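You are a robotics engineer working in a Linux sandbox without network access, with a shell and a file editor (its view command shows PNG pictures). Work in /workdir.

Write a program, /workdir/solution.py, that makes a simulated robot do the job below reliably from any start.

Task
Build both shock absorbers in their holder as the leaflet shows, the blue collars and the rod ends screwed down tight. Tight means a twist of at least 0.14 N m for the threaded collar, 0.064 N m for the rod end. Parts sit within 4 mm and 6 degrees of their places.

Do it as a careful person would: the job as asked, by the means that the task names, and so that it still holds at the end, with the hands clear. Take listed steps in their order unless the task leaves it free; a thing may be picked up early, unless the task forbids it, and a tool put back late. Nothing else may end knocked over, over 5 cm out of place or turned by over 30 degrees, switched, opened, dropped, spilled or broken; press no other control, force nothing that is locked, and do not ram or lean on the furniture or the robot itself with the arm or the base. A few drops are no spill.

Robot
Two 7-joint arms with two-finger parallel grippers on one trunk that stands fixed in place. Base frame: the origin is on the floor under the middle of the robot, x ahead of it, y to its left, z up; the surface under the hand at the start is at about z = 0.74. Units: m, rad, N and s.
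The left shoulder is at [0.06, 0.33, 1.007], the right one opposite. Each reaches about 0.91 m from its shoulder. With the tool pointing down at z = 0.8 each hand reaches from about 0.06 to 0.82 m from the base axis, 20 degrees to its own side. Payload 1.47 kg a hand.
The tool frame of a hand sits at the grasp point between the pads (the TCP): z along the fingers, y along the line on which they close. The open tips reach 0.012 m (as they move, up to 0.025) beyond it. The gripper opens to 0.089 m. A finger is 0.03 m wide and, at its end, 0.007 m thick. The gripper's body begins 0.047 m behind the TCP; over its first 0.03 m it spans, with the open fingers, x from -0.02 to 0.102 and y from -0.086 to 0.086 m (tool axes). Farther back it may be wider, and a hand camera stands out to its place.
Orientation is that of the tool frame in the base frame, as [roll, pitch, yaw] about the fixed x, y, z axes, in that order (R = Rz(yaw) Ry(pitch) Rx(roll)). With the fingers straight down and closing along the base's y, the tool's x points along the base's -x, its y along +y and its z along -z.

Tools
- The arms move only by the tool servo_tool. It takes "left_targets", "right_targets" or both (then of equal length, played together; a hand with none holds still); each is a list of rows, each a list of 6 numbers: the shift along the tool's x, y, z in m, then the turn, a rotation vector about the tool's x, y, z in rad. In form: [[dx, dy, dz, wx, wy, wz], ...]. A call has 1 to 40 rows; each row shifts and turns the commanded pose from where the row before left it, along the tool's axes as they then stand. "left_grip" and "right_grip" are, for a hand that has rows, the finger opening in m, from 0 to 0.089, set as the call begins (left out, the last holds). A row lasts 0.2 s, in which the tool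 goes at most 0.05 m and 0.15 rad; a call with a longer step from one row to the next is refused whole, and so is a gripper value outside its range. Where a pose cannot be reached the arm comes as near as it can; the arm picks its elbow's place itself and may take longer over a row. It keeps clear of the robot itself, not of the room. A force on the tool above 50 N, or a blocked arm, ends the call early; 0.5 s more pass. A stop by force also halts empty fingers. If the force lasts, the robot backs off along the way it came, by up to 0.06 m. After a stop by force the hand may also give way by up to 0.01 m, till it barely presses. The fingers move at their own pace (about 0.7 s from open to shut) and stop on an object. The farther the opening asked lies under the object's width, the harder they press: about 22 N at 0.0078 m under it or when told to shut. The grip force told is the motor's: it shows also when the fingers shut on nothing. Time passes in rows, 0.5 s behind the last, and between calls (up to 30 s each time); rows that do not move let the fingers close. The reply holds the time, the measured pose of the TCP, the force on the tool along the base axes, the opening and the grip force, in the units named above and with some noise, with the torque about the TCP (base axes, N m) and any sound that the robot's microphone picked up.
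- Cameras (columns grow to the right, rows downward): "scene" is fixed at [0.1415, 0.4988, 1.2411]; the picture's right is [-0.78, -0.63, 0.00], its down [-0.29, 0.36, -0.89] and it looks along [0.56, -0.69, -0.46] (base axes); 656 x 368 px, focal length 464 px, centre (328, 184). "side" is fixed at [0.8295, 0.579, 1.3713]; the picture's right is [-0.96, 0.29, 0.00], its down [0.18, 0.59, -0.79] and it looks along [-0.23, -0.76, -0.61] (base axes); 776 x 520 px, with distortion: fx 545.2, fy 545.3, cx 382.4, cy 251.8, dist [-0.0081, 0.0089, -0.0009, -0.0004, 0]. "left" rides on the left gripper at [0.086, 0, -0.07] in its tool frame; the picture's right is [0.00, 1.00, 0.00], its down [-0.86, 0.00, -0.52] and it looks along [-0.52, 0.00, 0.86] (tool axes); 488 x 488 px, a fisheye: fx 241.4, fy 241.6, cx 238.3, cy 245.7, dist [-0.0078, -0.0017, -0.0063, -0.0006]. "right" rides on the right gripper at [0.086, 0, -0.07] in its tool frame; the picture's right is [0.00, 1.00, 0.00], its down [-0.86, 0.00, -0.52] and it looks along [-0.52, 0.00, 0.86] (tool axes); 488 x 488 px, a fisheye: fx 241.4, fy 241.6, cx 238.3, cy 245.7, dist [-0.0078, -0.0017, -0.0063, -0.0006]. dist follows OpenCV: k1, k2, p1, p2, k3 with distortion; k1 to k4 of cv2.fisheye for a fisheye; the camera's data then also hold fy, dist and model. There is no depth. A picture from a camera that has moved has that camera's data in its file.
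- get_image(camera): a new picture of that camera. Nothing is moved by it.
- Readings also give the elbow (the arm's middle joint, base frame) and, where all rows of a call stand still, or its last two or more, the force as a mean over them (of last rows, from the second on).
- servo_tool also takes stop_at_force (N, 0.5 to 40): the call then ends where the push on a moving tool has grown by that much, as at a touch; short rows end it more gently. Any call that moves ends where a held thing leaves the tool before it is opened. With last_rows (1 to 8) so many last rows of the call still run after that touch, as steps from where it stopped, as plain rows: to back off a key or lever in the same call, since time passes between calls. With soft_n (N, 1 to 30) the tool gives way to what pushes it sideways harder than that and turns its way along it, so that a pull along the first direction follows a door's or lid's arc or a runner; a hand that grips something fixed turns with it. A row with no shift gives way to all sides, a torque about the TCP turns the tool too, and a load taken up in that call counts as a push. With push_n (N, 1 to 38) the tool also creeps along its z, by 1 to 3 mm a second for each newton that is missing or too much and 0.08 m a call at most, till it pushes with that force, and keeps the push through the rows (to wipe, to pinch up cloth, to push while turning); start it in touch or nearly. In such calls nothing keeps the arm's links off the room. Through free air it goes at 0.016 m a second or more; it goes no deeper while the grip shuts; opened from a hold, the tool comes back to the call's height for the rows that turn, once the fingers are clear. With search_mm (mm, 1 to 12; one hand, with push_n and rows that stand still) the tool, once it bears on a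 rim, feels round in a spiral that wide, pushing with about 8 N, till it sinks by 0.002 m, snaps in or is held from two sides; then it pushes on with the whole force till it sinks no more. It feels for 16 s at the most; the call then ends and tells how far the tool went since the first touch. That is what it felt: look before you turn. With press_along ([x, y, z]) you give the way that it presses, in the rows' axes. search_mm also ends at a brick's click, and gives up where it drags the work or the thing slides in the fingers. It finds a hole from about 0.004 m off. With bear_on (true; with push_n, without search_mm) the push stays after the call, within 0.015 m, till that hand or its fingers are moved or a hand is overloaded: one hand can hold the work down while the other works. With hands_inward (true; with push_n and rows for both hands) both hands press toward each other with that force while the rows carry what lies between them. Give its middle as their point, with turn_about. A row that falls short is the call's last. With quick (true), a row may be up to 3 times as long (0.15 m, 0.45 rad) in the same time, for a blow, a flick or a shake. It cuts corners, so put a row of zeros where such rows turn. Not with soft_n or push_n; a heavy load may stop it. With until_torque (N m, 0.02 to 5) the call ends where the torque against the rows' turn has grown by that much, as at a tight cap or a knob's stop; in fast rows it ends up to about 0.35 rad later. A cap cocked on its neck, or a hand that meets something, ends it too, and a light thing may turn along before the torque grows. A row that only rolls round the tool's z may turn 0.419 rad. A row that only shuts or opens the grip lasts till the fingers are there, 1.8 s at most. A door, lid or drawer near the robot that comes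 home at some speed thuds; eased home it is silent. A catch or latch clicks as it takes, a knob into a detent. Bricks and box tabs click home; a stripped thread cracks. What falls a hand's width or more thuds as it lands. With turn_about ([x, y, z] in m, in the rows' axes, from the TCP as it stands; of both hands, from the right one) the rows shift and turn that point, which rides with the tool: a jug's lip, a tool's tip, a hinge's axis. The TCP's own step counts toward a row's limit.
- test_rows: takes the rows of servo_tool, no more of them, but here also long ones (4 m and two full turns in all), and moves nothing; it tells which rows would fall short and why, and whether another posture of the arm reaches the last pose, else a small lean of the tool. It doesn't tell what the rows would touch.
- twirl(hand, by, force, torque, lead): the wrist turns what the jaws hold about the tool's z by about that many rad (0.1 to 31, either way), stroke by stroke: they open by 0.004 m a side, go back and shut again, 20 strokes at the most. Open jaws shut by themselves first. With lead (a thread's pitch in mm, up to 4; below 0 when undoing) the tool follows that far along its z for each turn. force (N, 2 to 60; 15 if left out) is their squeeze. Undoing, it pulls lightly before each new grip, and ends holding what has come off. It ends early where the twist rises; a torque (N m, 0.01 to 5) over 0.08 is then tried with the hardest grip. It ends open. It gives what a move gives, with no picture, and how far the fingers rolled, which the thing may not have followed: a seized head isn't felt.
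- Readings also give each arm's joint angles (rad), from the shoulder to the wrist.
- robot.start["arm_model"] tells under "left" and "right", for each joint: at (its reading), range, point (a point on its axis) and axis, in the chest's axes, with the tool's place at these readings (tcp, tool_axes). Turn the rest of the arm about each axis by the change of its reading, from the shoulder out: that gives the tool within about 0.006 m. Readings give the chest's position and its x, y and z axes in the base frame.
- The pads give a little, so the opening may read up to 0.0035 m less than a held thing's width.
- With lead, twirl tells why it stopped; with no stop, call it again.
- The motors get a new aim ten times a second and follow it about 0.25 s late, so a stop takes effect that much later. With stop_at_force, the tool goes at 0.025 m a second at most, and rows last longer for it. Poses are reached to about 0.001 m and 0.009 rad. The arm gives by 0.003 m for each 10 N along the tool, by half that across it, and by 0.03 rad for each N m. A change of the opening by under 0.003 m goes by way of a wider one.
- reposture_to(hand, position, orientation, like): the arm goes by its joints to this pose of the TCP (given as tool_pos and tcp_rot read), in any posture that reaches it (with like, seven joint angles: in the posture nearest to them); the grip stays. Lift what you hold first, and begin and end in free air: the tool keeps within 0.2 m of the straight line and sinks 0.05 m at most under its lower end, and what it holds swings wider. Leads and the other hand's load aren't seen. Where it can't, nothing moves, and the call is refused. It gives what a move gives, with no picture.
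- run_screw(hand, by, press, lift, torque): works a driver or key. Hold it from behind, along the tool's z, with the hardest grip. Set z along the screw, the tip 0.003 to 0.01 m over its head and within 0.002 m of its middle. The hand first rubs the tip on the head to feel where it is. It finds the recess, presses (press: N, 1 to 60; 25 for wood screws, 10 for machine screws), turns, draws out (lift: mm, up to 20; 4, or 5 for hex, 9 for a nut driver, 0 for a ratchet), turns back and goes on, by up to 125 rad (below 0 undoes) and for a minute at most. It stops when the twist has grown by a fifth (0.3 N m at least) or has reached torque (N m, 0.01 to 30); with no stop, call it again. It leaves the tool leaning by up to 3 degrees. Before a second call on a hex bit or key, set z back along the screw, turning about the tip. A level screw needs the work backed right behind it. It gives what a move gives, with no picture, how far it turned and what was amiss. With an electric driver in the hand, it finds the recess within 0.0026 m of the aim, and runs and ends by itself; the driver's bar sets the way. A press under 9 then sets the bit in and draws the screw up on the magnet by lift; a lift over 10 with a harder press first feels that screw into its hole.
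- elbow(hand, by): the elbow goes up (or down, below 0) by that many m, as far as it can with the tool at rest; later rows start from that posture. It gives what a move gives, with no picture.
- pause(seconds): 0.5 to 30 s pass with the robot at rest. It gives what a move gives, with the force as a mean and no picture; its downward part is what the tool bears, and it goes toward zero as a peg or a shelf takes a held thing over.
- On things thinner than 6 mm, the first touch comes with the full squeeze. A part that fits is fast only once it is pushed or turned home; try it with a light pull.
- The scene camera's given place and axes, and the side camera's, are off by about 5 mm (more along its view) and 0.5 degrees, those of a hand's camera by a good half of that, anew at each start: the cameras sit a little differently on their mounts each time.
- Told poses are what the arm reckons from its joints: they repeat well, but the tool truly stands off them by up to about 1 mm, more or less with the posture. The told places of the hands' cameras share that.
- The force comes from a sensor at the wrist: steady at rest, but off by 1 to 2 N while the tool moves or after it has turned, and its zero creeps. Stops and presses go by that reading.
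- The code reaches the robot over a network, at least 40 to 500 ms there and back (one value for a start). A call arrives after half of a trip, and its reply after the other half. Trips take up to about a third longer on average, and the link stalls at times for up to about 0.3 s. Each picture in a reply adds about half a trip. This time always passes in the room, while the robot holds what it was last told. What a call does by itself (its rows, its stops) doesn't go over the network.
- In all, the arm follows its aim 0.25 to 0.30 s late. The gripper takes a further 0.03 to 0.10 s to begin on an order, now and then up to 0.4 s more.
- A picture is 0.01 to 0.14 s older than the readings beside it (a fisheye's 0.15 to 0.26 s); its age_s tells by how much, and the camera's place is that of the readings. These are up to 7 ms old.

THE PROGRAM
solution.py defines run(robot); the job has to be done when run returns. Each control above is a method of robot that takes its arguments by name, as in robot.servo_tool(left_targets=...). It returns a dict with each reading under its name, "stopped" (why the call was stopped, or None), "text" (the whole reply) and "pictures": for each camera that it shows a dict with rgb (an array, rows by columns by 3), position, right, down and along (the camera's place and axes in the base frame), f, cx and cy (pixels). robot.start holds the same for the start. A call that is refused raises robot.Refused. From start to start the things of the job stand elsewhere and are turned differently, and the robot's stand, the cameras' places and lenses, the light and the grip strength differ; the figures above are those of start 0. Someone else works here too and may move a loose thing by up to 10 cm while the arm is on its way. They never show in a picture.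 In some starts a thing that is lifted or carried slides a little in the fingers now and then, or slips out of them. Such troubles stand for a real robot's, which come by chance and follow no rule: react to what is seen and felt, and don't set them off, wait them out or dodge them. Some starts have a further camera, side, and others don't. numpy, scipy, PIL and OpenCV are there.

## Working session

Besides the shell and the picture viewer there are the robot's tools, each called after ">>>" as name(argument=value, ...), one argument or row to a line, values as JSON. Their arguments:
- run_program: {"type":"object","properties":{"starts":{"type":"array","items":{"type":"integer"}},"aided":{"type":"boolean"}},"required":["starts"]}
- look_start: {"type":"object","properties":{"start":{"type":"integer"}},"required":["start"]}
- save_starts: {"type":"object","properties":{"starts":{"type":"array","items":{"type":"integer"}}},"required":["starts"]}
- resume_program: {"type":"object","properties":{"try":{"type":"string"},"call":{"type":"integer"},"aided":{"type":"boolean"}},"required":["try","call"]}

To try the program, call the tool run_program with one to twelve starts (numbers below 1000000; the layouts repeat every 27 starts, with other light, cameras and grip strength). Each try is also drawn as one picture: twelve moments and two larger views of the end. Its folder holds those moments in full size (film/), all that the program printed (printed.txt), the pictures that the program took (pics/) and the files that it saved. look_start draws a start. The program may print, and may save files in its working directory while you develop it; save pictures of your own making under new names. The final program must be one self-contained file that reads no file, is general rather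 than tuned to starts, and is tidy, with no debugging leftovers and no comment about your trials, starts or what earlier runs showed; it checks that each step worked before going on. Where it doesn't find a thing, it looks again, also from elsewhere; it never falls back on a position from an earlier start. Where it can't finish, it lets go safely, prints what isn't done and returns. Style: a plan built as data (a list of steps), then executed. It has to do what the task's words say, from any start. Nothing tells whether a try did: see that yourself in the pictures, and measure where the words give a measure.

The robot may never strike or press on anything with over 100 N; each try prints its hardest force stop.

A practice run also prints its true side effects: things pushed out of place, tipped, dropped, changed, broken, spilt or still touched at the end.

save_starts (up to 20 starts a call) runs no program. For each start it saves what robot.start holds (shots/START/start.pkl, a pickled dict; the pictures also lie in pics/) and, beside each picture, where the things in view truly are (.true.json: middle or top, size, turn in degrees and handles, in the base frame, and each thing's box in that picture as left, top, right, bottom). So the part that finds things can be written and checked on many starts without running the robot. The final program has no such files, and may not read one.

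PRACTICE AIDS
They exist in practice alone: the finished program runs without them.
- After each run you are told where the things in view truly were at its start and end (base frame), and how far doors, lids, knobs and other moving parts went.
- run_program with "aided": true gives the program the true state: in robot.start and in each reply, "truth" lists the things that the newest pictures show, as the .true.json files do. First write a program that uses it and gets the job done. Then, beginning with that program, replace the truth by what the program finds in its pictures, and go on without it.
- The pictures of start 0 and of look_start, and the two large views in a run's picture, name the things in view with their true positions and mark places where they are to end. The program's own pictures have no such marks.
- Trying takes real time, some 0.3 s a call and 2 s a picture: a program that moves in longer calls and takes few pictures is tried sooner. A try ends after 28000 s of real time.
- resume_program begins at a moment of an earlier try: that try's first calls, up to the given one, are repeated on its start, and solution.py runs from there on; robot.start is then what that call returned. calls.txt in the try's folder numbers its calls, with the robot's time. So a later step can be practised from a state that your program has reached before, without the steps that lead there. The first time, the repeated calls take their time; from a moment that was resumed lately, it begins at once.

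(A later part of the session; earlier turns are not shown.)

```bash
cd /workdir && cat src/e_*.py src/f_*.py
```

```text
# ---------------------------------------------------------------- the hand's shape

SEEN_BOXES = 9
LINK_RADIUS, ELBOW_BULGE, WRIST_BULGE = 0.055, 0.075, 0.02


def hand_boxes(opening):
    """Boxes (x, y and z spans, tool axes) that cover the hand; its camera sees the first ones."""
    half, tip = opening / 2, tip_reach(opening)
    finger = [((-0.015, 0.015), (half, half + 0.007), (tip - 0.012, tip)),
              ((-0.015, 0.015), (half, half + 0.014), (tip - 0.040, tip - 0.012)),
              ((-0.014, 0.014), (half, half + 0.022), (-0.047, tip - 0.040)),
              ((-0.007, 0.007), (half + 0.02, 0.057 + 0.66 * half), (-0.07, tip - 0.052))]
    mirrored = [(x, (-y[1], -y[0]), z) for x, y, z in finger]
    return finger + mirrored + [((-0.024, 0.031), (-0.053, 0.053), (-0.082, -0.047)),
                                ((-0.038, 0.038), (-0.055, 0.055), (-0.200, -0.082)),
                                ((-0.056, -0.03), (-0.018, 0.018), (-0.122, -0.082)),
                                ((0.072, 0.112), (-0.016, 0.016), (-0.100, -0.064))]


def box_points(box, spacing):
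    """Points on the faces of a box."""
    axes = [np.linspace(low, high, int(np.ceil((high - low) / spacing)) + 1) for low, high in box]
    grid = np.stack(np.meshgrid(*axes, indexing="ij"), -1)
    face = np.ones(grid.shape[:3], bool)
    face[1:-1, 1:-1, 1:-1] = False
    return grid[face]


@lru_cache(maxsize=None)
def hand_points(opening_mm):
    boxes = hand_boxes(opening_mm * MM)
    return np.concatenate([box_points(box, 0.005 if box[2][1] > 0 else 0.012) for box in boxes])


# ---------------------------------------------------------------- the arms

LEVERS = np.array([0.7, 0.7, 0.5, 0.5, 0.3, 0.3, 0.12])


class Chain:
    """Kinematics of one arm."""

    def __init__(self, start, hand):
        model = start["arm_model"][hand]
        chest = frame(start["chest position"], np.transpose(start["chest axes"]))
        self.home = np.array(model["at"])
        self.low, self.high = np.array(model["range"]).T
        self.points = apply(chest, model["point"])
        self.axes = unit(np.array(model["axis"]) @ chest[:3, :3].T)
        self.tool = chest @ frame(model["tcp"], Rotation.from_matrix(np.transpose(model["tool_axes"])).as_matrix())
        self.cross = np.cross(np.eye(3), self.axes[:, None])
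        self.shoulder = self.points[0]

    def forward(self, joints):
        """The tool's pose and each joint's point and axis."""
        change = (joints - self.home)[:, None, None]
        turns = np.eye(3) + np.sin(change) * self.cross + (1 - np.cos(change)) * self.cross @ self.cross
        rotation, shift = np.eye(3), np.zeros(3)
        points, axes = np.empty((7, 3)), np.empty((7, 3))
        for i in range(7):
            points[i], axes[i] = rotation @ self.points[i] + shift, rotation @ self.axes[i]
            rotation = rotation @ turns[i]
            shift = points[i] - rotation @ self.points[i]
        return frame(shift, rotation) @ self.tool, points, axes

    def follow(self, joints, goal, rounds=8, shoulder_turn=None):
        """The joints that reach the goal by the least change, or else with the first one as given; or None."""
        for i in range(rounds):
            pose, points, axes = self.forward(joints)
            error = np.r_[goal[:3, 3] - pose[:3, 3], 0.3 * rotvec(goal[:3, :3] @ pose[:3, :3].T)]
            slopes = np.r_[np.cross(axes, pose[:3, 3] - points).T, 0.3 * axes.T]
            wish = np.zeros(7)
            if shoulder_turn is not None and i < 0.7 * rounds:
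                wish[0] = 1.6 * (shoulder_turn - joints[0])
            step = wish + slopes.T @ np.linalg.solve(slopes @ slopes.T + 1e-4 * np.eye(6), error - slopes @ wish)
            if np.linalg.norm(error) < 0.3 * MM and np.abs(step).max() < 0.01:
                return joints
            joints = np.clip(joints + step / max(1, np.abs(step).max() / 0.4), self.low + 0.08, self.high - 0.08)
        return None

    def posture(self, goal):
        """Joints for the goal with the elbow up and tucked in and the wrist well bent, or None."""
        wrist = apply(goal, -0.247 * Z) - self.shoulder
        if not 0.25 < np.linalg.norm(wrist) < 0.725:
            return None
        side, sense = np.sign(self.shoulder[1]), np.sign(self.axes[0, 2])
        tuck = side * np.clip(0.15 + side * heading(wrist), 0, 0.18) * ramp(np.hypot(*wrist[:2]), 0.36, 0.48)
        joints = np.array([sense * heading(wrist), 0.2, 0, 1.6, 0, 1.2, 0])
        pose, _, axes = self.forward(joints)
        roll = np.arctan2(np.cross(pose[:3, 1], goal[:3, 1]) @ axes[6], pose[:3, 1] @ goal[:3, 1])
        joints[6] = np.clip(roll, -2.9, 2.9)
        joints = self.follow(joints, goal, rounds=40, shoulder_turn=joints[0] - sense * tuck)
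        if joints is None or not 0.5 < joints[3] < 2.7 or joints[5] < 0.3 or abs(joints[4]) > 1.9:
            return None
        return joints if abs(joints[6]) < 2.85 else None

    def track(self, joints, way):
        """The joints along straight lines through the poses, as the arm follows them, or None."""
        course, start = [joints], self.forward(joints)[0]
        for end in way:
            for pose in between(start, end, 0.03, 0.15):
                course.append(self.follow(course[-1], pose))
                if course[-1] is None:
                    return None
            start = end
        return course

    def sweep(self, start, end):
        """Joints at even steps from one posture to another."""
        return np.linspace(start, end, int(np.abs((end - start) * LEVERS).max() / 0.025) + 3)[1:]


class Link:
    """Calls to the robot, and its latest readings."""

    def __init__(self, robot):
        self.robot = robot
        self.readings = dict(robot.start)

    def __call__(self, control, **arguments):
        try:
            reply = getattr(self.robot, control)(**arguments)
        except self.robot.Refused as refusal:
            raise Trouble(f"{control} was refused: {refusal}") from refusal
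        self.readings.update(reply)
        return reply


class Arm:
    """One arm with its gripper and camera.

    aim is the pose that it was last told to take; held is the part in its fingers, posed in tool axes.
    """

    def __init__(self, link, hand):
        self.link, self.hand = link, hand
        self.side = 1 if hand == "left" else -1
        self.chain = Chain(link.readings, hand)
        self.aim = self.pose
        picture = link.robot.start["pictures"][hand]
        self.lens = inverse(self.pose) @ camera_pose(picture)
        self.mount = np.zeros(6)
        self.balance = 150 / np.percentile(picture["rgb"], 85, axis=(0, 1))
        self.held = None
        self.parking = frame([0.38, 0.36 * self.side, 1.02], attitude(0.0, 0.0))

    def reading(self, name):
        return np.array(self.link.readings[f"{self.hand}_{name}"], float)

    @property
    def pose(self):
        return frame(self.reading("tool_pos"), Rotation.from_euler("xyz", self.reading("tcp_rot")).as_matrix())

    @property
    def joints(self):
        return self.reading("joint angles")

    @property
    def opening(self):
        return float(self.reading("gripper_width"))

    @property
    def force(self):
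        return self.reading("wrist_force")

    def torque(self, about):
        return self.reading("wrist_torque") + np.cross(self.pose[:3, 3] - about, self.force)

    @property
    def lag(self):
        return np.linalg.norm((self.pose - self.aim)[:3, 3])

    @property
    def parked(self):
        return np.abs(self.pose - self.parking).max() < 0.03

    def row_to(self, pose):
        """Advances the aim to the pose by one row, rounded as the robot rounds it."""
        step = inverse(self.aim) @ pose
        row = np.r_[step[:3, 3], rotvec(step[:3, :3])].round(4)
        self.aim = self.aim @ frame(row[:3], turn(row[3:]))
        return row.tolist()

    def glide(self, *way, stride=0.015, sweep=0.14, grip=None, rest=0, **options):
        """Goes through the poses in straight lines. Returns why it was stopped, or None."""
        poses, joints = [self.aim], self.joints
        for goal in way:
            for pose in between(poses[-1], goal, stride, sweep):
                after = self.chain.follow(joints, pose)
                after = joints if after is None else after
                poses += between(poses[-1], pose, stride, sweep, max(1, np.abs(after - joints).max() / 0.15))
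                joints = after
        poses += [poses[-1]] * rest
        if grip is not None:
            options[f"{self.hand}_grip"] = float(np.clip(grip, 0, 0.089))
        for begin in range(0, len(poses) - 1, 40):
            batch = poses[begin:begin + 41]
            rows = [self.row_to(pose) for pose in batch[1:]]
            stopped = self.link("servo_tool", **{f"{self.hand}_targets": rows}, **options)["stopped"]
            if stopped and "measured one" in stopped:
                self.aim = self.pose
            elif stopped:
                line = unit(batch[-1][:3, 3] - batch[0][:3, 3])
                self.aim = shifted(self.aim, line * (line @ (self.pose - self.aim)[:3, 3]))
            if self.lag > 10 * MM or np.linalg.norm(rotvec(self.aim[:3, :3].T @ self.pose[:3, :3])) > 0.03:
                self.aim = self.pose
            self.check_hold()
            if stopped:
                return stopped
        return None

    def check_hold(self):
        if self.held and self.opening < 0.4 * self.held.kind.width:
            name, self.held = self.held.kind.name, None
            raise Trouble(f"the {name} has slipped out of the {self.hand} hand")

    def move(self, *way, **options):
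        """Like glide, through air that ought to be free."""
        stopped = self.glide(*way, **options)
        if not stopped and 1.5 * MM < self.lag < 10 * MM:
            self.aim = self.pose
            stopped = self.glide(way[-1])
        if stopped or np.linalg.norm((self.pose - way[-1])[:3, 3]) > 5 * MM:
            raise Trouble(f"the {self.hand} hand did not get there: {stopped or 'it fell short'}")

    def feel(self, by, force, stride=1.5 * MM):
        """Shifts until something pushes back. Returns whether something did."""
        return bool(self.glide(shifted(self.aim, by), stride=stride, stop_at_force=force))

    def grip(self, opening):
        self.glide(grip=opening, rest=1)

    def release(self):
        self.held = None
        self.grip(self.opening + 12 * MM)

    @property
    def load(self):
        """The pose of the held part."""
        return self.pose @ self.held.pose

    def bring(self, point, goal):
        """Shifts until a point that rides with the tool is at the goal."""
        for _ in range(3):
            miss = goal - apply(self.pose, point)
            if np.hypot(*miss[:2]) < 0.55 * MM and abs(miss[2]) < 1.5 * MM:
                break
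            self.move(shifted(self.aim, miss))

    def rise(self, height):
        if self.aim[2, 3] < TABLE + height - 2 * MM:
            self.move(at_least(self.aim, height))

    def swing(self, goal, joints=None, splits=3):
        """Goes to the goal by the joints, ending in its usual posture. A wide swing is made in halves."""
        joints = self.chain.posture(goal) if joints is None else joints
        angles = Rotation.from_matrix(goal[:3, :3]).as_euler("xyz")
        try:
            stopped = self.link("reposture_to", hand=self.hand, position=goal[:3, 3].tolist(),
                                orientation=angles.tolist(), like=joints.tolist())["stopped"]
        except Trouble:
            if not splits:
                raise
            halfway = (self.joints + joints) / 2
            self.swing(self.chain.forward(halfway)[0], halfway, splits - 1)
            self.swing(goal, joints, splits - 1)
            return
        self.aim = self.pose
        self.check_hold()
        if stopped:
            raise Trouble(f"the {self.hand} arm was stopped: {stopped}")

    def twirl(self, angle, pitch, torque):
        """Screws on what is between the fingers. Returns whether the twist rose to the torque."""
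        stopped = self.link("twirl", hand=self.hand, by=angle, lead=pitch / MM, torque=torque)["stopped"]
        self.aim = self.pose
        return "torque asked for" in (stopped or "")

    def look(self):
        picture = self.link("get_image", camera=self.hand)["pictures"][self.hand]
        return View(picture, self.lens, self.mount, self.balance, self.opening)


# ---------------------------------------------------------------- what stands where

KINDS = (BODY, SPRING, COLLAR, SPACER, BUMP, CUP, ROD_END)
ALL_ROUND = np.arange(-180, 180, 5) * DEG
WALL_Y, OTHER_KIT_Y = -0.44, 0.39
LEAFLET_X, LEAFLET_HALF, LEAFLET_LEAN = 0.14, 0.225, 30 * DEG
JAW_PLAY = 13 * MM
SURE = 0.5
GOOD_MERIT = 2.8


@dataclass(eq=False)
class Shock:
    """A socket of the holder, the parts in place there, the arm that came last and where it saw the rod."""
    foot: np.ndarray
    parts: list = field(default_factory=list)
    fitter: Arm = None
    rod: np.ndarray = None

    def at(self, height, yaw=0.0):
        return frame(self.foot + height * Z, turn(yaw * Z))


def posts_of(drums, pose):
    """Upright cylinders (x, y, top, radius) that cover the drums."""
    posts = []
    for drum in drums:
        place = pose @ drum.place
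        slant = np.hypot(*place[:2, 2])
        heights = np.linspace(drum.foot, drum.top, 2 + int(slant * (drum.top - drum.foot) / 8))
        posts += [[*(point + slant * drum.radius * MM * Z), drum.radius * MM]
                  for point in apply(place, heights[:, None] * MM * Z)]
    return posts


def footprint(posts, margin):
    """The cells of the table that lie under the posts or within a margin of them."""
    mask = np.zeros(CELLS.shape[:2], np.uint8)
    for *point, radius in posts:
        cv2.circle(mask, np.int32(np.rint((point - CELLS[0, 0])[1::-1] / CELL)), round((radius + margin) / CELL), 1, -1)
    return mask > 0


def grasp(kind, azimuth, lean):
    """The tool's pose on a part, with the lowest corners of the pads just past its axis."""
    ahead = min(15 * MM, 1.2 * MM / np.tan(lean + 1e-6) + 3 * MM * (kind.height > 0.05))
    axes = attitude(azimuth, lean)
    return frame(kind.grip_at * Z - ahead * level(azimuth) - axes @ [-0.015, 0, tip_reach(kind.width)], axes)


def cap_grasp(lean):
    """The tool's pose on the cap of a lying body, short of its rest."""
    axes = attitude(0.0, lean)
    corner = np.array([25, 0, -9.5 + 6 * np.sin(lean)]) * MM
    return inverse(lying(0, 0)) @ frame(corner - axes @ [0.015, 0, tip_reach(2 * CAP.radius * MM)], axes)


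def end_over_end(kind):
    return frame(kind.height * Z, turn(np.pi * X))


def side_grasps(kind):
    """The grasps on a part that lies on its side, leaning so far that it can be stood up."""
    grasps = []
    for lean in np.array([53, 60]) * DEG:
        axes = attitude(np.pi, lean)
        under_axis = min(kind.width / 2 - 1.5 * MM, 0.027 * np.cos(lean)) / np.cos(lean)
        along = max(kind.grip_at, min(MM + (0.03 - under_axis) * np.sin(lean), kind.height - 8 * MM))
        grasps.append(frame(along * Z - axes @ [0.015 - under_axis, 0, tip_reach(kind.width)], axes))
    return grasps + [end_over_end(kind) @ one for one in grasps if kind not in (CUP, ROD_END)]


def working_grasps(thing):
    """The grasps in which a part can go on from the table to its shock."""
    kind = thing.kind
    if kind is BODY:
        return [cap_grasp(lean * DEG) for lean in (0, 8, 16, 30)]
    if kind is ROD_END:
        return [grasp(kind, azimuth * DEG, 0.0) for azimuth in (90, -90) if thing.upright]
    return [grasp(kind, azimuth, 40 * DEG) for azimuth in ALL_ROUND] if thing.upright else side_grasps(kind)


def carrying_grasps(thing):
    """The grasps in which a part can be moved about on the table."""
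    if not thing.upright:
        return side_grasps(thing.kind)
    grasps = [grasp(thing.kind, azimuth, lean * DEG) for lean in (0, 20, 40, 52) for azimuth in ALL_ROUND]
    if thing.kind is ROD_END:
        grasps += [shifted(one, 0.019 * Z) for one in grasps[:len(ALL_ROUND)]]
    return grasps


def jaw_opening(kind):
    return max(2 * drum.radius * MM for drum in kind.drums) + JAW_PLAY


class Bench:
    """The work place: the holder, the loose parts and whatever else the hands must keep off."""

    def __init__(self, holder):
        self.holder = holder
        self.shocks = {hand: Shock(np.r_[apply(holder, side * SOCKET_OFFSET * Y)[:2], TABLE])
                       for hand, side in zip(HANDS, (1, -1))}
        self.things = []
        self.clutter = []
        self.leaflet = LEAFLET_X
        self.x, self.y, _ = np.moveaxis(apply(inverse(holder), CELLS), 2, 0)

    def loose(self, kind):
        return [thing for thing in self.things if thing.kind is kind]

    def ground(self, point):
        """The place under a point, on the table or on the holder's plate."""
        on_plate = (np.abs(apply(inverse(self.holder), point)) < PLATE / 2)[:2].all()
        return np.array([*point[:2], TABLE + PLATE[2] * on_plate])

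    def posts(self, without=(), finished=False):
        """Cylinders that cover everything on the table, now or with both shocks finished."""
        posts = list(self.clutter)
        for thing in self.things:
            posts += posts_of(thing.kind.drums, thing.pose) if thing not in without else []
        for shock in self.shocks.values():
            posts += posts_of([SOCKET], shock.at(0))
            for kind in KINDS if finished else shock.parts:
                posts += posts_of(kind.drums, shock.at(kind.seat))
        return np.array(posts)

    def posts_around(self, shock):
        posts = self.posts()
        return posts[apart(posts.T, shock.foot) > MM]

    def find(self, views, layers, kind, count, anywhere):
        """Notes the best parts of a kind that the views show where nothing else is known to be."""
        zone = (self.y > WALL_Y) & (np.abs(self.x) < 0.35) & ~footprint(self.posts(), 3 * MM)
        zone &= (self.x < LEAFLET_X + 0.03) | (np.abs(self.y) > LEAFLET_HALF)
        zone &= anywhere | (self.y < OTHER_KIT_Y)
        found = [identify(views, kind, spot) if anywhere else locate(views, kind, kind.lies[0], spot)
                 for spot in map(self.ground, likely_spots(layers[kind.tone] * zone, kind, 3 * count))]
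        for _ in range(count):
            best = max(found, key=lambda thing: thing.score, default=None)
            if best is None or best.score < SURE:
                return
            self.things.append(best)
            found = [thing for thing in found if apart(thing.middle, best.middle) > kind.width]

    def note_clutter(self, layers):
        """Notes the bodies' rests, and all that stands out from the table and is not a part."""
        odd = np.max([layer for tone, layer in layers.items() if tone != "plate"], 0) > 0.6
        odd &= (np.abs(self.x) > PLATE[0] / 2 + 0.01) | (np.abs(self.y) > PLATE[1] / 2 + 0.01)
        odd &= (self.y > WALL_Y + 0.02) & ((self.x < LEAFLET_X) | (np.abs(self.y) > LEAFLET_HALF + 0.03))
        blobs, _ = ndimage.label(ndimage.binary_opening(odd, iterations=2))
        odd = (blobs > 0) & ~np.isin(blobs, blobs[footprint(self.posts(), 0)])
        self.clutter = [[*(cell + 0.02 * Z), 4 * MM] for cell in CELLS[::3, ::3][odd[::3, ::3]]]
        for body in self.loose(BODY):
            self.clutter += [[*apply(body.pose, MM * np.array([2, across, along])), 7 * MM]
                             for across in (-13, 13) for along in range(36, 85, 11)]

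    def note_leaflet(self, layers):
        """Notes how far behind the holder the mat lies bare; the leaflet stands no nearer."""
        pale = (layers["plate"] > 0.5) & (np.abs(self.y) < LEAFLET_HALF) & ~footprint(self.posts(), 0.012)
        pale = ndimage.binary_opening(pale, np.ones((2, 12))) & (self.x > LEAFLET_X)
        self.leaflet = self.x[pale].min(initial=LEAFLET_X + 0.02) + 4 * MM

    def room(self, arm, joints, opening, posts):
        """The least gap between an arm with its hand and the posts, the leaflet or the wall."""
        pose, points, axes = arm.chain.forward(joints)
        spine = [points[3] - ELBOW_BULGE * axes[3], points[4] - WRIST_BULGE * axes[5],
                 points[5] + WRIST_BULGE * axes[5], points[6], apply(pose, -0.2 * Z)]
        links = np.linspace(spine[:-1], spine[1:], 5).reshape(-1, 3)
        gaps = []
        for balls, radius in ((apply(pose, hand_points(round(opening / MM))), 0.0), (links, LINK_RADIUS)):
            x, y, z = apply(inverse(self.holder), balls).T
            before_leaflet = (self.leaflet - x) * np.cos(LEAFLET_LEAN) + z * np.sin(LEAFLET_LEAN)
            near = posts[cdist(posts[:, :2], balls[::-9, :2]).min(1) < posts[:, 3] + 0.05 + 2 * radius]
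            low = balls[balls[:, 2] < near[:, 2].max(initial=0) + radius + 0.03]
            off_posts = np.maximum(cdist(low[:, :2], near[:, :2]) - near[:, 3], low[:, 2:] - near[:, 2])
            gaps.append(min(off_posts.min(initial=1), (y - WALL_Y).min() - 0.006,
                            np.maximum(before_leaflet, np.abs(y) - LEAFLET_HALF).min()) - radius)
        return min(gaps)

    def merit(self, arm, pose, opening, posts):
        """How well an arm can come down to a pose and work there; 0 if it can't."""
        low = arm.chain.posture(pose)
        high = None if low is None else arm.chain.posture(at_least(pose, 0.185))
        room = 0 if high is None else min(self.room(arm, low, opening, posts), self.room(arm, high, opening, posts[:0]))
        if room < 1.5 * MM or arm.side * pose[1, 3] < -0.25:
            return 0.0
        return 2 * min(room / 0.012, 1) ** 0.5 + min(low[5], high[5], 0.6) + 0.5 * min(high[3], 1.4)

    def best_pose(self, arms, poses, opening, posts):
        """The arm and the pose with the most merit, or None. Of many poses, every third is tried first."""
        best = [0.0]
        for some in (poses[::3], poses[1::3] + poses[2::3]) if len(poses) > 9 else [poses]:
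            options = [(self.merit(arm, pose, opening, posts), arm, pose) for arm in arms for pose in some]
            best = max([best, *options], key=first)
            if best[0] > GOOD_MERIT:
                break
        return best[1:] or None

    def best_grip(self, arms, thing, grasps=working_grasps, finished=False, without=()):
        return self.best_pose(arms, [thing.pose @ one for one in grasps(thing)], jaw_opening(thing.kind),
                              self.posts([thing, *without], finished))

    def crowds_holder(self, thing):
        """Whether a part stands where the hands have to work on the shocks."""
        reach = {SPRING: 0.13, ROD_END: 0.06}.get(thing.kind, 0.0)
        return any(apart(thing.middle, shock.foot) < reach for shock in self.shocks.values())

    def free_spots(self, kind, near):
        """Open places for a part on the table before the holder, the roomy and near ones first."""
        spots = apply(self.holder, list(product(np.arange(-0.26, -0.07, 0.02), np.arange(-0.28, 0.29, 0.02), [0])))
        spots[:, 2] = TABLE
        posts = np.vstack([self.posts(), *[[*body.pose[:3, 3], kind.height] for body in self.loose(BODY)]])
        room = (cdist(spots[:, :2], posts[:, :2]) - posts[:, 3] - 0.3 * (posts[:, 2] - TABLE)).min(1)
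        order = np.argsort(0.03 * apart(spots.T, near) - np.minimum(room, 0.045 + 0.5 * kind.height))
        return spots[order][room[order] > 0.022]
```

```bash
cd /workdir && cat src/g_*.py src/h_*.py
```

```text
# ---------------------------------------------------------------- getting about and looking

SURVEY = [(-0.17, 0.22, 0.18, -70, 20), (0.0, 0.25, 0.18, 40, 25), (0.10, 0.22, 0.19, 0, 28),
          (0.05, 0.08, 0.16, -30, 25), (-0.03, 0.04, 0.13, -110, 20), (-0.08, 0.03, 0.13, 50, 15),
          (-0.15, 0.06, 0.16, -80, 38)]
FIRST_LOOKS = [(0.52, 0.15), (0.60, 0.05), (0.60, 0.28)]


class Worker:
    """Moves the hands about the bench, keeps track of the parts and picks them up."""

    def __init__(self, robot):
        link = Link(robot)
        self.arms = [Arm(link, hand) for hand in HANDS]
        self.bench = None
        self.stock_known = False

    def other(self, arm):
        return self.arms[arm is self.arms[0]]

    def route(self, arm, joints, goal, width):
        """The least heights from which and to which an arm can swing on its way to the goal, or None."""
        chain, bench = arm.chain, self.bench
        hang = arm.held.kind.grip_at + 5 * MM if arm.held else 0.0
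        posts = np.vstack([bench.posts(), [0, 0, TABLE, 2]]) + [0, 0, hang + 0.012, 0.012]
        heights = hang + np.array([0.06, 0.09, 0.12, 0.15, 0.19, 0.23, 0.28])
        rises = {height: chain.track(joints, [at_least(chain.forward(joints)[0], height)]) for height in heights}
        ends = {height: chain.posture(at_least(goal, height)) for height in heights}
        gap = min(0.0, bench.room(arm, joints, width, posts[:0]) - 4 * MM)
        for up, down in sorted(product(heights, heights), key=np.linalg.norm):
            descent = ends[down] is not None and rises[up] and chain.track(ends[down], [goal])
            if (descent and all(bench.room(arm, one[-1], width, posts[:0]) > gap for one in (rises[up], descent))
                    and all(bench.room(arm, one, width, posts) > gap for one in chain.sweep(rises[up][-1], ends[down]))):
                return up, down
        return None

    def travel(self, arm, goal, opening=None):
        """Goes up, swings across and comes down to the goal; if need be, by way of a high place."""
        width = max(arm.opening, opening or 0)
        for stop in (goal, frame([0.47, 0.2 * arm.side, 1.06], attitude(0.0, 0.0)), goal):
            heights = self.route(arm, arm.joints, stop, width)
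            if heights:
                arm.rise(heights[0])
                arm.swing(at_least(stop, heights[1]))
            if heights and stop is goal:
                if opening is not None or arm.aim[2, 3] > goal[2, 3] + 2 * MM:
                    arm.move(goal, grip=opening)
                return
        raise Trouble(f"the {arm.hand} hand has no clear way")

    def park(self, arm):
        if not arm.parked:
            self.travel(arm, arm.parking)

    def visit(self, arm, goal, opening=None):
        self.park(self.other(arm))
        self.travel(arm, goal, opening)

    def tour(self, arm):
        """Takes views in which a hand overlooks its half of the bench and sees the holder from all sides."""
        posts, views = self.bench.posts(finished=self.stock_known), []
        for x, y, height, azimuth, lean in SURVEY:
            for rise in (0.0, 0.04, 0.08):
                pose = self.bench.holder @ frame([x, y * arm.side, height + rise],
                                                 attitude(azimuth * arm.side * DEG, lean * DEG))
                joints = arm.chain.posture(pose)
                if joints is not None and self.bench.room(arm, joints, arm.opening, posts) > 0.015:
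                    self.visit(arm, pose, 0.0 if arm.opening > 0.01 and not arm.held else None)
                    views.append(arm.look())
                    break
        return views

    def find_holder(self):
        for arm in self.arms:
            arm.rise(0.26)
            arm.swing(arm.parking)
            arm.grip(0.0)
        for (x, y), arm in product(FIRST_LOOKS, self.arms[::-1]):
            arm.swing(frame([x, y * arm.side, 1.01], attitude(0.0, 25 * DEG)))
            holder = find_holder(arm.look())
            if holder is not None:
                return holder
            arm.swing(arm.parking)
        raise Trouble("the holder was not found")

    def survey(self):
        """Finds the holder, the parts and the clutter, and calibrates the hand cameras."""
        self.bench = Bench(self.find_holder())
        seen = {arm: self.tour(arm) for arm in self.arms[::-1]}
        self.bench = Bench(calibrate(seen, self.bench.holder))
        views = sum(seen.values(), [])
        layers = top_view(views, 0.01)
        for kind in KINDS:
            self.bench.find(views, layers, kind, 2, anywhere=False)
        self.bench.note_clutter(layers)
        self.bench.note_leaflet(top_view(views, 0.0))
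        self.stock_known = True

    def missing(self):
        """The kinds of which a part is neither on the table, nor in a hand, nor built in."""
        known = [thing.kind for thing in self.bench.things + [arm.held for arm in self.arms if arm.held]]
        known += [kind for shock in self.bench.shocks.values() for kind in shock.parts]
        return [kind for kind in KINDS if known.count(kind) < 2]

    def search(self):
        """Looks for missing parts with the hand that worked last, then with the other one."""
        views = []
        for arm in sorted(self.arms, key=lambda arm: arm.parked):
            if self.missing():
                views += self.tour(arm)
                layers = top_view(views, 0.01)
                for kind in self.missing():
                    self.bench.find(views, layers, kind, 1, anywhere=True)

    def sight(self, arm, thing):
        """Looks at a part anew. Returns whether it is where it was thought to be."""
        kind, before, view = thing.kind, thing.pose, arm.look()
        round_from_above = thing.upright and kind is not ROD_END
        if round_from_above:
            share, pose = fit(view, drums_outline(kind.face), before, freedom([4 * MM * X, 4 * MM * Y]))
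            if share > 0.6:
                thing.pose = pose
                return apart(pose[:3, 3], before[:3, 3]) < 5 * MM
        seen = locate([view], kind, thing.lie, self.bench.ground((before @ inverse(thing.lie))[:3, 3]))
        unmoved = apart(seen.middle, thing.middle) < 5 * MM
        toppled = not thing.upright and kind is not BODY
        if seen.score < 0.85 * SURE or toppled and not unmoved:
            self.bench.things.remove(thing)
            raise Trouble(f"the {kind.name} is no longer where it was")
        if toppled:
            return True
        spin = rotvec(seen.pose[:3, :3] @ before[:3, :3].T)[2]
        spin = spin if kind is BODY else 0.0 if round_from_above else wrapped(spin, np.pi) / 2
        thing.pose = shifted(swung(before, thing.middle, spin * Z), seen.middle - thing.middle)
        return unmoved and abs(spin) < 20 * DEG

    def pick(self, thing, arms, grasps):
        """Picks a part up from the table, after a close look. Returns the arm that holds it."""
        kind = thing.kind
        for _ in range(4):
            choice = self.bench.best_grip(arms, thing, grasps)
            if choice is None:
                raise Trouble(f"there is no room to grip the {kind.name}")
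            arm, pose = choice
            hold = inverse(thing.pose) @ pose
            top = max(post[2] for post in posts_of(kind.drums, thing.pose))
            tips = apply(pose, hand_points(round(jaw_opening(kind) / MM)))[:, 2].min()
            self.visit(arm, shifted(pose, (top - tips + 0.022) * Z), jaw_opening(kind))
            if self.sight(arm, thing):
                break
        else:
            raise Trouble(f"the {kind.name} does not keep still")
        pose = thing.pose @ hold
        arm.move(shifted(pose, (top - tips + 0.008) * Z))
        arm.glide(pose, stride=4 * MM, stop_at_force=4)
        if arm.pose[2, 3] > pose[2, 3] + 5.5 * MM:
            raise Trouble(f"the fingers met something beside the {kind.name}")
        arm.grip(0.0)
        if not kind.width - (7 if kind is ROD_END else 3.5) * MM < arm.opening < jaw_opening(kind) - JAW_PLAY + 3 * MM:
            arm.grip(jaw_opening(kind))
            raise Trouble(f"the fingers missed the {kind.name}")
        self.bench.things.remove(thing)
        arm.held = Thing(kind, inverse(arm.pose) @ thing.pose)
        arm.held.pose[1, 3] = 0.0
        if kind is not BODY and hold[2, 2] > 0:
            arm.held.pose = arm.held.pose @ end_over_end(kind)
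        return arm

    def set_down(self, arm):
        """Stands the held part on a free spot from which it can go on to either shock."""
        bench, kind, hold = self.bench, arm.held.kind, inverse(arm.held.pose)
        fitters = self.fitters(kind, *bench.shocks.values())
        for spot in bench.free_spots(kind, arm.pose[:3, 3])[:60]:
            if bench.crowds_holder(Thing(kind, frame(spot))):
                continue
            poses = [frame(spot, turn(yaw * Z)) @ hold for yaw in ALL_ROUND]
            choice = bench.best_pose([arm], poses, jaw_opening(kind), bench.posts())
            thing = choice and Thing(kind, choice[1] @ arm.held.pose)
            if thing and bench.best_grip(fitters, thing, finished=True):
                self.visit(arm, shifted(choice[1], 0.02 * Z))
                arm.feel(-0.026 * Z, 3, stride=2 * MM)
                arm.release()
                bench.things.append(thing)
                return thing
        raise Trouble(f"there is no free spot for the {kind.name}")

    def fitters(self, kind, *shocks):
        """The arms that reach all these shocks with a part."""
        hold = working_grasps(Thing(kind, UPRIGHT))[0]

        def reaches(arm, shock):
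            poses = [shock.at(kind.seat, yaw) @ hold for yaw in ALL_ROUND[::3]]
            return any(all(arm.chain.posture(one) is not None for one in (pose, at_least(pose, 0.22))) for pose in poses)
        return [arm for arm in self.arms if all(reaches(arm, shock) for shock in shocks)]

    def movable(self, thing):
        return thing.kind is not BODY and self.bench.best_grip(self.arms, thing, carrying_grasps)

    def move_into_the_open(self, thing):
        return self.set_down(self.pick(thing, self.arms, carrying_grasps))

    def nearest(self, kind, shock):
        """The loose part of a kind that lies farthest to the shock's side."""
        self.search()
        if not self.bench.loose(kind):
            raise Trouble(f"no {kind.name} was found")
        return max(self.bench.loose(kind), key=lambda thing: thing.middle @ (shock.foot - self.bench.holder[:3, 3]))

    def free_up(self, thing, arms):
        """Moves a part, or those that shut it in, until it can be gripped for its shock. Returns the part."""
        bench = self.bench
        for _ in range(4):
            if bench.best_grip(arms, thing):
                break
            around = sorted((one for one in bench.things if apart(one.middle, thing.pose[:3, 3]) < 0.13),
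                            key=lambda one: apart(one.middle, thing.pose[:3, 3]))
            movable = [one for one in around if self.movable(one)]
            helpful = [one for one in movable if one is thing or bench.best_grip(arms, thing, without=[one])]
            for one in (helpful + movable)[:1]:
                moved = self.move_into_the_open(one)
                thing = moved if one is thing else thing
        return thing

    def fetch(self, kind, shock, arms):
        """Picks up the part that lies on a shock's side. Returns the arm that holds it."""
        return self.pick(self.free_up(self.nearest(kind, shock), arms), arms, working_grasps)

    def awkward(self, thing):
        """Whether a part crowds the holder or would be shut in by the shocks, and can be moved now."""
        bench = self.bench
        behind = bench.holder[0, 3] - 0.05 < thing.middle[0] and apart(thing.middle, bench.holder[:3, 3]) < 0.25
        shut_in = behind and not bench.best_grip(self.fitters(thing.kind, *bench.shocks.values()), thing, finished=True)
        return (shut_in or bench.crowds_holder(thing)) and self.movable(thing)

    def make_room(self):
        self.search()
        for thing in 2 * self.bench.things:
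            if thing.kind is not BODY and thing in self.bench.things and self.awkward(thing):
                self.move_into_the_open(thing)

    def recover(self):
        """Lifts the hands clear after a mishap and puts a held part back on the table."""
        for arm in self.arms:
            if arm.pose[2, 3] < TABLE + 0.19:
                arm.glide(at_least(arm.aim, 0.2), stride=0.01)
        for arm in self.arms:
            if arm.held and arm.held.kind is not BODY:
                self.set_down(arm)

    def clear_hands(self):
        """Lowers whatever is still held until it rests, lets go and takes the hands away."""
        for arm in self.arms:
            if arm.held:
                arm.feel((TABLE - arm.pose[2, 3]) * Z, 4, stride=4 * MM)
                arm.release()
        for arm in self.arms if self.bench else ():
            self.park(arm)


# ---------------------------------------------------------------- building

NUDGES = np.vstack([np.zeros(3), 1.2 * MM * CIRCLE[::8], 1.6 * MM * CIRCLE[4::8]])
COLLAR_PITCH, COLLAR_TRAVEL, COLLAR_TWIST = 1.5 * MM, 4.3 * MM, 0.14
ROD_END_PITCH, ROD_END_TRAVEL, ROD_END_TWIST = 1.0 * MM, 6.0 * MM, 0.064


class Builder(Worker):
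    """The steps of the leaflet."""

    def measure_hold(self, arm, view):
        """Corrects how the part is thought to sit in the fingers. Returns whether it was seen well."""
        kind, guess, across = arm.held.kind, view.tool @ arm.held.pose, view.tool[:3, 1]
        along = guess[:3, 2]
        ahead = np.cross(across, along)
        shifts, turns = [0.6 * MM * across, 2 * MM * ahead], []
        if kind in (BODY, SPRING):
            turns.append(3 * DEG * across)
        if kind is BODY:
            shifts.append(1.5 * MM * along)
            turns += [1.5 * DEG * ahead, 13 * DEG * along]
        pads = (inverse(arm.held.pose) @ [0, 0, 0.02, 1])[2] * along
        share, seen = fit(view, drums_outline(kind.face), guess, freedom(shifts, turns, about=pads))
        if share > 0.45:
            arm.held.pose = inverse(view.tool) @ seen
        return share > 0.45

    def hand_over(self, giver):
        """Passes a body from a grip on its cap to the other hand's grip on its tube."""
        taker = self.other(giver)
        give, take = inverse(giver.held.pose), grasp(BODY, 25 * DEG * taker.side, 40 * DEG)
        down, across = unit(take[:3, 2] + give[:3, 2]), unit(take[:3, 2] - give[:3, 2]) * giver.side
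        meeting = frame([self.bench.holder[0, 3] - 0.17, 0.04, TABLE + 0.18],
                        turn(20 * DEG * Y) @ np.array([np.cross(down, across), across, -down]))
        self.visit(giver, meeting @ give)
        self.travel(taker, meeting @ take @ frame(-0.08 * Z), 0.05)
        self.measure_hold(giver, giver.look())
        take = frame(rotation=turn(-rotvec((give @ giver.held.pose)[:3, :3])[2] * Z)) @ take
        taker.move(giver.load @ take @ frame(-0.03 * Z))
        share, seen = fit(taker.look(), drums_outline(BODY.face), giver.load,
                          freedom(2 * MM * giver.load[:3, :2].T, DEG * giver.load[:3, :2].T))
        body = seen if share > 0.4 else giver.load
        taker.move(body @ take @ frame(-0.026 * Z))
        taker.glide(body @ take, stride=5 * MM, stop_at_force=5)
        taker.grip(0.0)
        taken = abs(taker.opening - BODY.width) < 2.5 * MM
        keeper, leaver = (taker, giver) if taken else (giver, taker)
        keeper.held = Thing(BODY, inverse(keeper.pose) @ body)
        leaver.held = None
        leaver.grip(0.05)
        leaver.move(leaver.aim @ frame(-0.08 * Z))
        self.park(leaver)
        if not taken:
            raise Trouble("the other hand missed the body")
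        return taker

    def stand_body(self, hand):
        """Stands a body in a socket, eye down. Its nut shows how it is turned, but for sixths of a turn."""
        shock = self.bench.shocks[hand]
        arm = self.arms[HANDS.index(hand)]
        giver = self.other(arm)
        if not arm.held:
            if not giver.held:
                self.fetch(BODY, self.bench.shocks[giver.hand], [giver])
            self.hand_over(giver)
        for yaw in heading(self.bench.holder[:3, 0]) + arm.side * DEG * np.array([0, 60, 120, 180, -120, -60]):
            if not self.bench.merit(arm, shock.at(BODY.seat, yaw) @ inverse(arm.held.pose),
                                    jaw_opening(BODY), self.bench.posts_around(shock)):
                continue
            self.visit(arm, shock.at(0.045, yaw) @ inverse(arm.held.pose))
            self.measure_hold(arm, arm.look())
            for nudge in 1.5 * NUDGES[:4]:
                arm.move(shifted(shock.at(0.032, yaw), nudge) @ inverse(arm.held.pose), stride=0.01)
                arm.bring(arm.held.pose[:3, 3], shock.foot + nudge + 0.032 * Z)
                touched = arm.feel(-0.034 * Z, 5, stride=2 * MM)
                if touched and arm.load[2, 3] < TABLE + BODY.seat + 7 * MM:
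                    arm.feel(-0.008 * Z, 10, stride=MM)
                if touched and arm.load[2, 3] < TABLE + BODY.seat + 2.5 * MM:
                    return self.leave_in_place(arm, shock)
                arm.move(shifted(arm.aim, 0.01 * Z), stride=5 * MM)
        raise Trouble("the body did not go into its socket")

    def leave_in_place(self, arm, shock):
        shock.parts.append(arm.held.kind)
        arm.release()
        arm.rise(0.18)

    def line_up(self, arm, shock, tool_pose):
        """Sees the rod's tip and the held part in one picture. Returns the part's pose at the shock's foot."""
        kind = arm.held.kind
        axes = (tool_pose @ arm.held.pose)[:3, :3]
        behind = -(kind.width / 2 + 0.01) * level(heading(tool_pose[:3, 0]))
        self.visit(arm, frame(shock.foot + behind + 0.153 * Z, axes) @ inverse(arm.held.pose))
        view = arm.look()
        if not self.measure_hold(arm, view):
            raise Trouble(f"the {kind.name} sits badly in the fingers")
        share, body = fit(view, drums_outline([ROD_TIP]), shock.at(BODY.seat), freedom([1.5 * MM * X, 1.5 * MM * Y]))
        shock.fitter, shock.rod = arm, np.r_[body[:2, 3], TABLE] if share > 0.6 else shock.foot
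        return frame(shock.rod, axes)

    def lower(self, arm, height, stride):
        """Lowers the held part till it touches, or its foot is at a height. Returns the height that it got to."""
        arm.feel((TABLE + height - arm.load[2, 3]) * Z, 3, stride)
        return arm.load[2, 3] - TABLE

    def slide_on(self, kind, hand):
        """Takes a part over the rod and down to its seat."""
        shock = self.bench.shocks[hand]
        arm = self.fetch(kind, shock, self.fitters(kind, shock))
        poses = [shock.at(kind.seat, yaw) @ inverse(arm.held.pose) for yaw in ALL_ROUND]
        choice = self.bench.best_pose([arm], poses, jaw_opening(kind), self.bench.posts_around(shock))
        if choice is None:
            raise Trouble(f"there is no room to fit the {kind.name}")
        axis = self.line_up(arm, shock, choice[1])
        arm.move(*[shifted(axis, height * Z) @ inverse(arm.held.pose) for height in (0.153, 0.146)])
        if kind.entry < 0.13:
            self.lower(arm, kind.entry + 0.012, 5 * MM)
        for nudge in NUDGES:
            arm.bring(arm.held.pose[:3, 3], np.r_[(shock.rod + nudge)[:2], arm.load[2, 3]])
            if self.lower(arm, kind.entry - 9 * MM, 1.3 * MM) < kind.entry - 7 * MM:
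                break
            arm.move(shifted(arm.aim, (TABLE + kind.entry + 3 * MM - arm.load[2, 3]) * Z))
        else:
            raise Trouble(f"the {kind.name} did not go on")
        for nudge in NUDGES[1:]:
            if self.lower(arm, kind.seat - 6 * MM, 2.5 * MM) < kind.seat + 3 * MM:
                return self.leave_in_place(arm, shock)
            arm.move(shifted(arm.aim, np.r_[(shock.rod + nudge - arm.load[:3, 3])[:2], 2 * MM]))
        raise Trouble(f"the {kind.name} did not go down")

    def stroke_poses(self, shock):
        """The arm that can turn farthest round a collar, and its azimuths at the start and the end."""
        posts = self.bench.posts_around(shock)
        poses = [shock.at(COLLAR.seat) @ grasp(COLLAR, azimuth, 40 * DEG) for azimuth in ALL_ROUND]
        arcs = []
        for arm in self.arms:
            free = [self.bench.merit(arm, pose, jaw_opening(COLLAR), posts) > 1.9 for pose in poses]
            arcs += [(arm, *ALL_ROUND[run][[-1, 0]]) for run in ndimage.find_objects(ndimage.label(free)[0])]
        arcs = [arc for arc in arcs if arc[1] - arc[2] > 20 * DEG]
        if not arcs:
            raise Trouble("there is no room to turn the collar")
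        return max(arcs, key=lambda arc: arc[1] - arc[2])

    def tighten_collar(self, hand):
        """Turns the collar down stroke by stroke, until it stands against more than the twist asked for."""
        shock = self.bench.shocks[hand]
        arm, start, end = self.stroke_poses(shock)
        seat, sunk, snug, opening = shock.at(COLLAR.seat), 0.0, False, COLLAR.width + 7 * MM

        def pose(angle):
            depth = min(sunk + COLLAR_PITCH * angle / (2 * np.pi), COLLAR_TRAVEL - 0.7 * MM)
            return shifted(seat, -depth * Z) @ grasp(COLLAR, start - angle, 40 * DEG)

        def arc(begin, finish, step):
            return [pose(angle) for angle in np.linspace(begin, finish, int(abs(finish - begin) / step) + 2)[1:]]

        def twist():
            return arm.torque(shock.foot)[2]

        self.visit(arm, at_least(pose(0), 0.18), opening)
        arm.move(shifted(pose(0), 0.015 * Z))
        arm.glide(pose(0), stride=3 * MM, stop_at_force=5)
        for _ in range(int(6 * np.pi / (start - end)) + 14):
            free = arm.force
            arm.grip(COLLAR.width - 1.5 * MM)
            across = arm.aim[:3, 1]
            seat = shifted(seat, np.clip((arm.force - free) @ across, -3, 3) * 0.3 * MM * across)
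            hardest = relaxed = twist()
            if snug:
                for angle in np.arange(4, 25, 2.5) * DEG:
                    arm.glide(pose(angle), rest=2, grip=0.0)
                    hardest = max(hardest, twist())
                    if hardest - relaxed > 1.5 * COLLAR_TWIST:
                        break
            stopped = not snug and arm.glide(*arc(0, start - end, 0.1), grip=0.0, until_torque=1.2 * COLLAR_TWIST)
            span = arm.opening
            arm.grip(opening)
            if not -2 * MM < span - COLLAR.width < 3 * MM:
                raise Trouble("the fingers missed the collar")
            if hardest - (relaxed + twist()) / 2 > 1.25 * COLLAR_TWIST:
                arm.rise(0.18)
                return
            turned = wrapped(start - heading(arm.aim[:3, 0]))
            sunk, snug = sunk + COLLAR_PITCH * turned / (2 * np.pi), stopped and turned < 45 * DEG
            arm.move(*arc(turned, 0, 0.135))
        raise Trouble("the collar did not get tight")

    def holds_fast(self, arm):
        """Whether the held rod end resists being swayed to and fro."""
        middle, torques = arm.aim, []
        for side in (1, -1):
            arm.glide(middle @ frame(2 * MM * side * Y), stride=MM, rest=3)
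            torques.append(arm.torque(middle[:3, 3]))
        arm.glide(middle)
        return abs((torques[0] - torques[1]) @ middle[:3, 0]) > 0.08

    def start_rod_end(self, hand):
        """Sets a rod end on the rod and turns it until the thread has caught."""
        shock = self.bench.shocks[hand]
        arm = self.fetch(ROD_END, shock, self.fitters(ROD_END, shock))
        ahead = heading(shock.foot - arm.chain.shoulder)
        axis = self.line_up(arm, shock, frame(shock.foot, attitude(ahead + 100 * DEG, 0.0)))
        arm.move(*[shifted(axis, height * Z) @ inverse(arm.held.pose) for height in (0.153, 0.145)])
        for centre in shock.rod + NUDGES:
            arm.bring(arm.held.pose[:3, 3], centre + 0.145 * Z)
            above = arm.aim
            if self.lower(arm, 0.132, 0.8 * MM) > 0.134:
                helix = [shifted(swung(arm.aim, centre, -angle * Z), -ROD_END_PITCH * angle / (2 * np.pi) * Z)
                         for angle in np.linspace(0, 220 * DEG, 29)]
                arm.move(*helix[1:])
                if self.holds_fast(arm):
                    shock.parts.append(ROD_END)
                    return arm.release()
                arm.move(*helix[::-1])
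            arm.move(above)
        raise Trouble("the rod end's thread did not catch")

    def tighten_rod_end(self, hand):
        """Twirls the rod end down turn by turn, until the twist is well over what is asked for."""
        shock = self.bench.shocks[hand]
        arm = shock.fitter
        seat = frame(shock.rod + (ROD_END.seat - ROD_END_TRAVEL / 2) * Z)
        for _ in range(10):
            arm.move(frame(apply(seat, grasp(ROD_END, 0, 0)[:3, 3]), attitude(heading(arm.aim[:3, 0]), 0)), stride=5 * MM)
            if arm.twirl(2 * np.pi, ROD_END_PITCH, 1.5 * ROD_END_TWIST):
                arm.grip(jaw_opening(ROD_END))
                arm.rise(0.21)
                return
        raise Trouble("the rod end did not get tight")


# ---------------------------------------------------------------- the plan

@dataclass
class Step:
    title: str
    action: callable
    arguments: tuple = ()
    attempts: int = 6


def make_plan():
    plan = [Step("look over the bench", Builder.survey, attempts=3), Step("make room", Builder.make_room)]
    plan += [Step(f"stand the {side} body", Builder.stand_body, (side,)) for side in HANDS]
    for side in HANDS:
        plan += [Step(f"fit the {side} collar", Builder.slide_on, (COLLAR, side)),
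                 Step(f"tighten the {side} collar", Builder.tighten_collar, (side,), attempts=3)]
    plan += [Step(f"fit the {side} {kind.name}", Builder.slide_on, (kind, side))
             for kind in (SPACER, BUMP, SPRING, CUP) for side in HANDS]
    for side in HANDS:
        plan += [Step(f"start the {side} rod end", Builder.start_rod_end, (side,)),
                 Step(f"tighten the {side} rod end", Builder.tighten_rod_end, (side,), attempts=2)]
    return plan + [Step("take the hands away", Builder.clear_hands)]


def carry_out(builder, step):
    """Tries a step until it works. Returns whether it did."""
    for _ in range(step.attempts):
        try:
            step.action(builder, *step.arguments)
            return True
        except Trouble as trouble:
            print(f"{step.title}: {trouble}")
        try:
            builder.recover()
        except Trouble as trouble:
            print(f"recovering: {trouble}")
    return False


def run(robot):
    builder = Builder(robot)
    plan = make_plan()
    for index, step in enumerate(plan):
        if not carry_out(builder, step):
            carry_out(builder, plan[-1])
            print(f"Not done: {step.title}, and the {len(plan) - index - 1} steps after it.")
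            return
    print("Both shock absorbers are built.")
```

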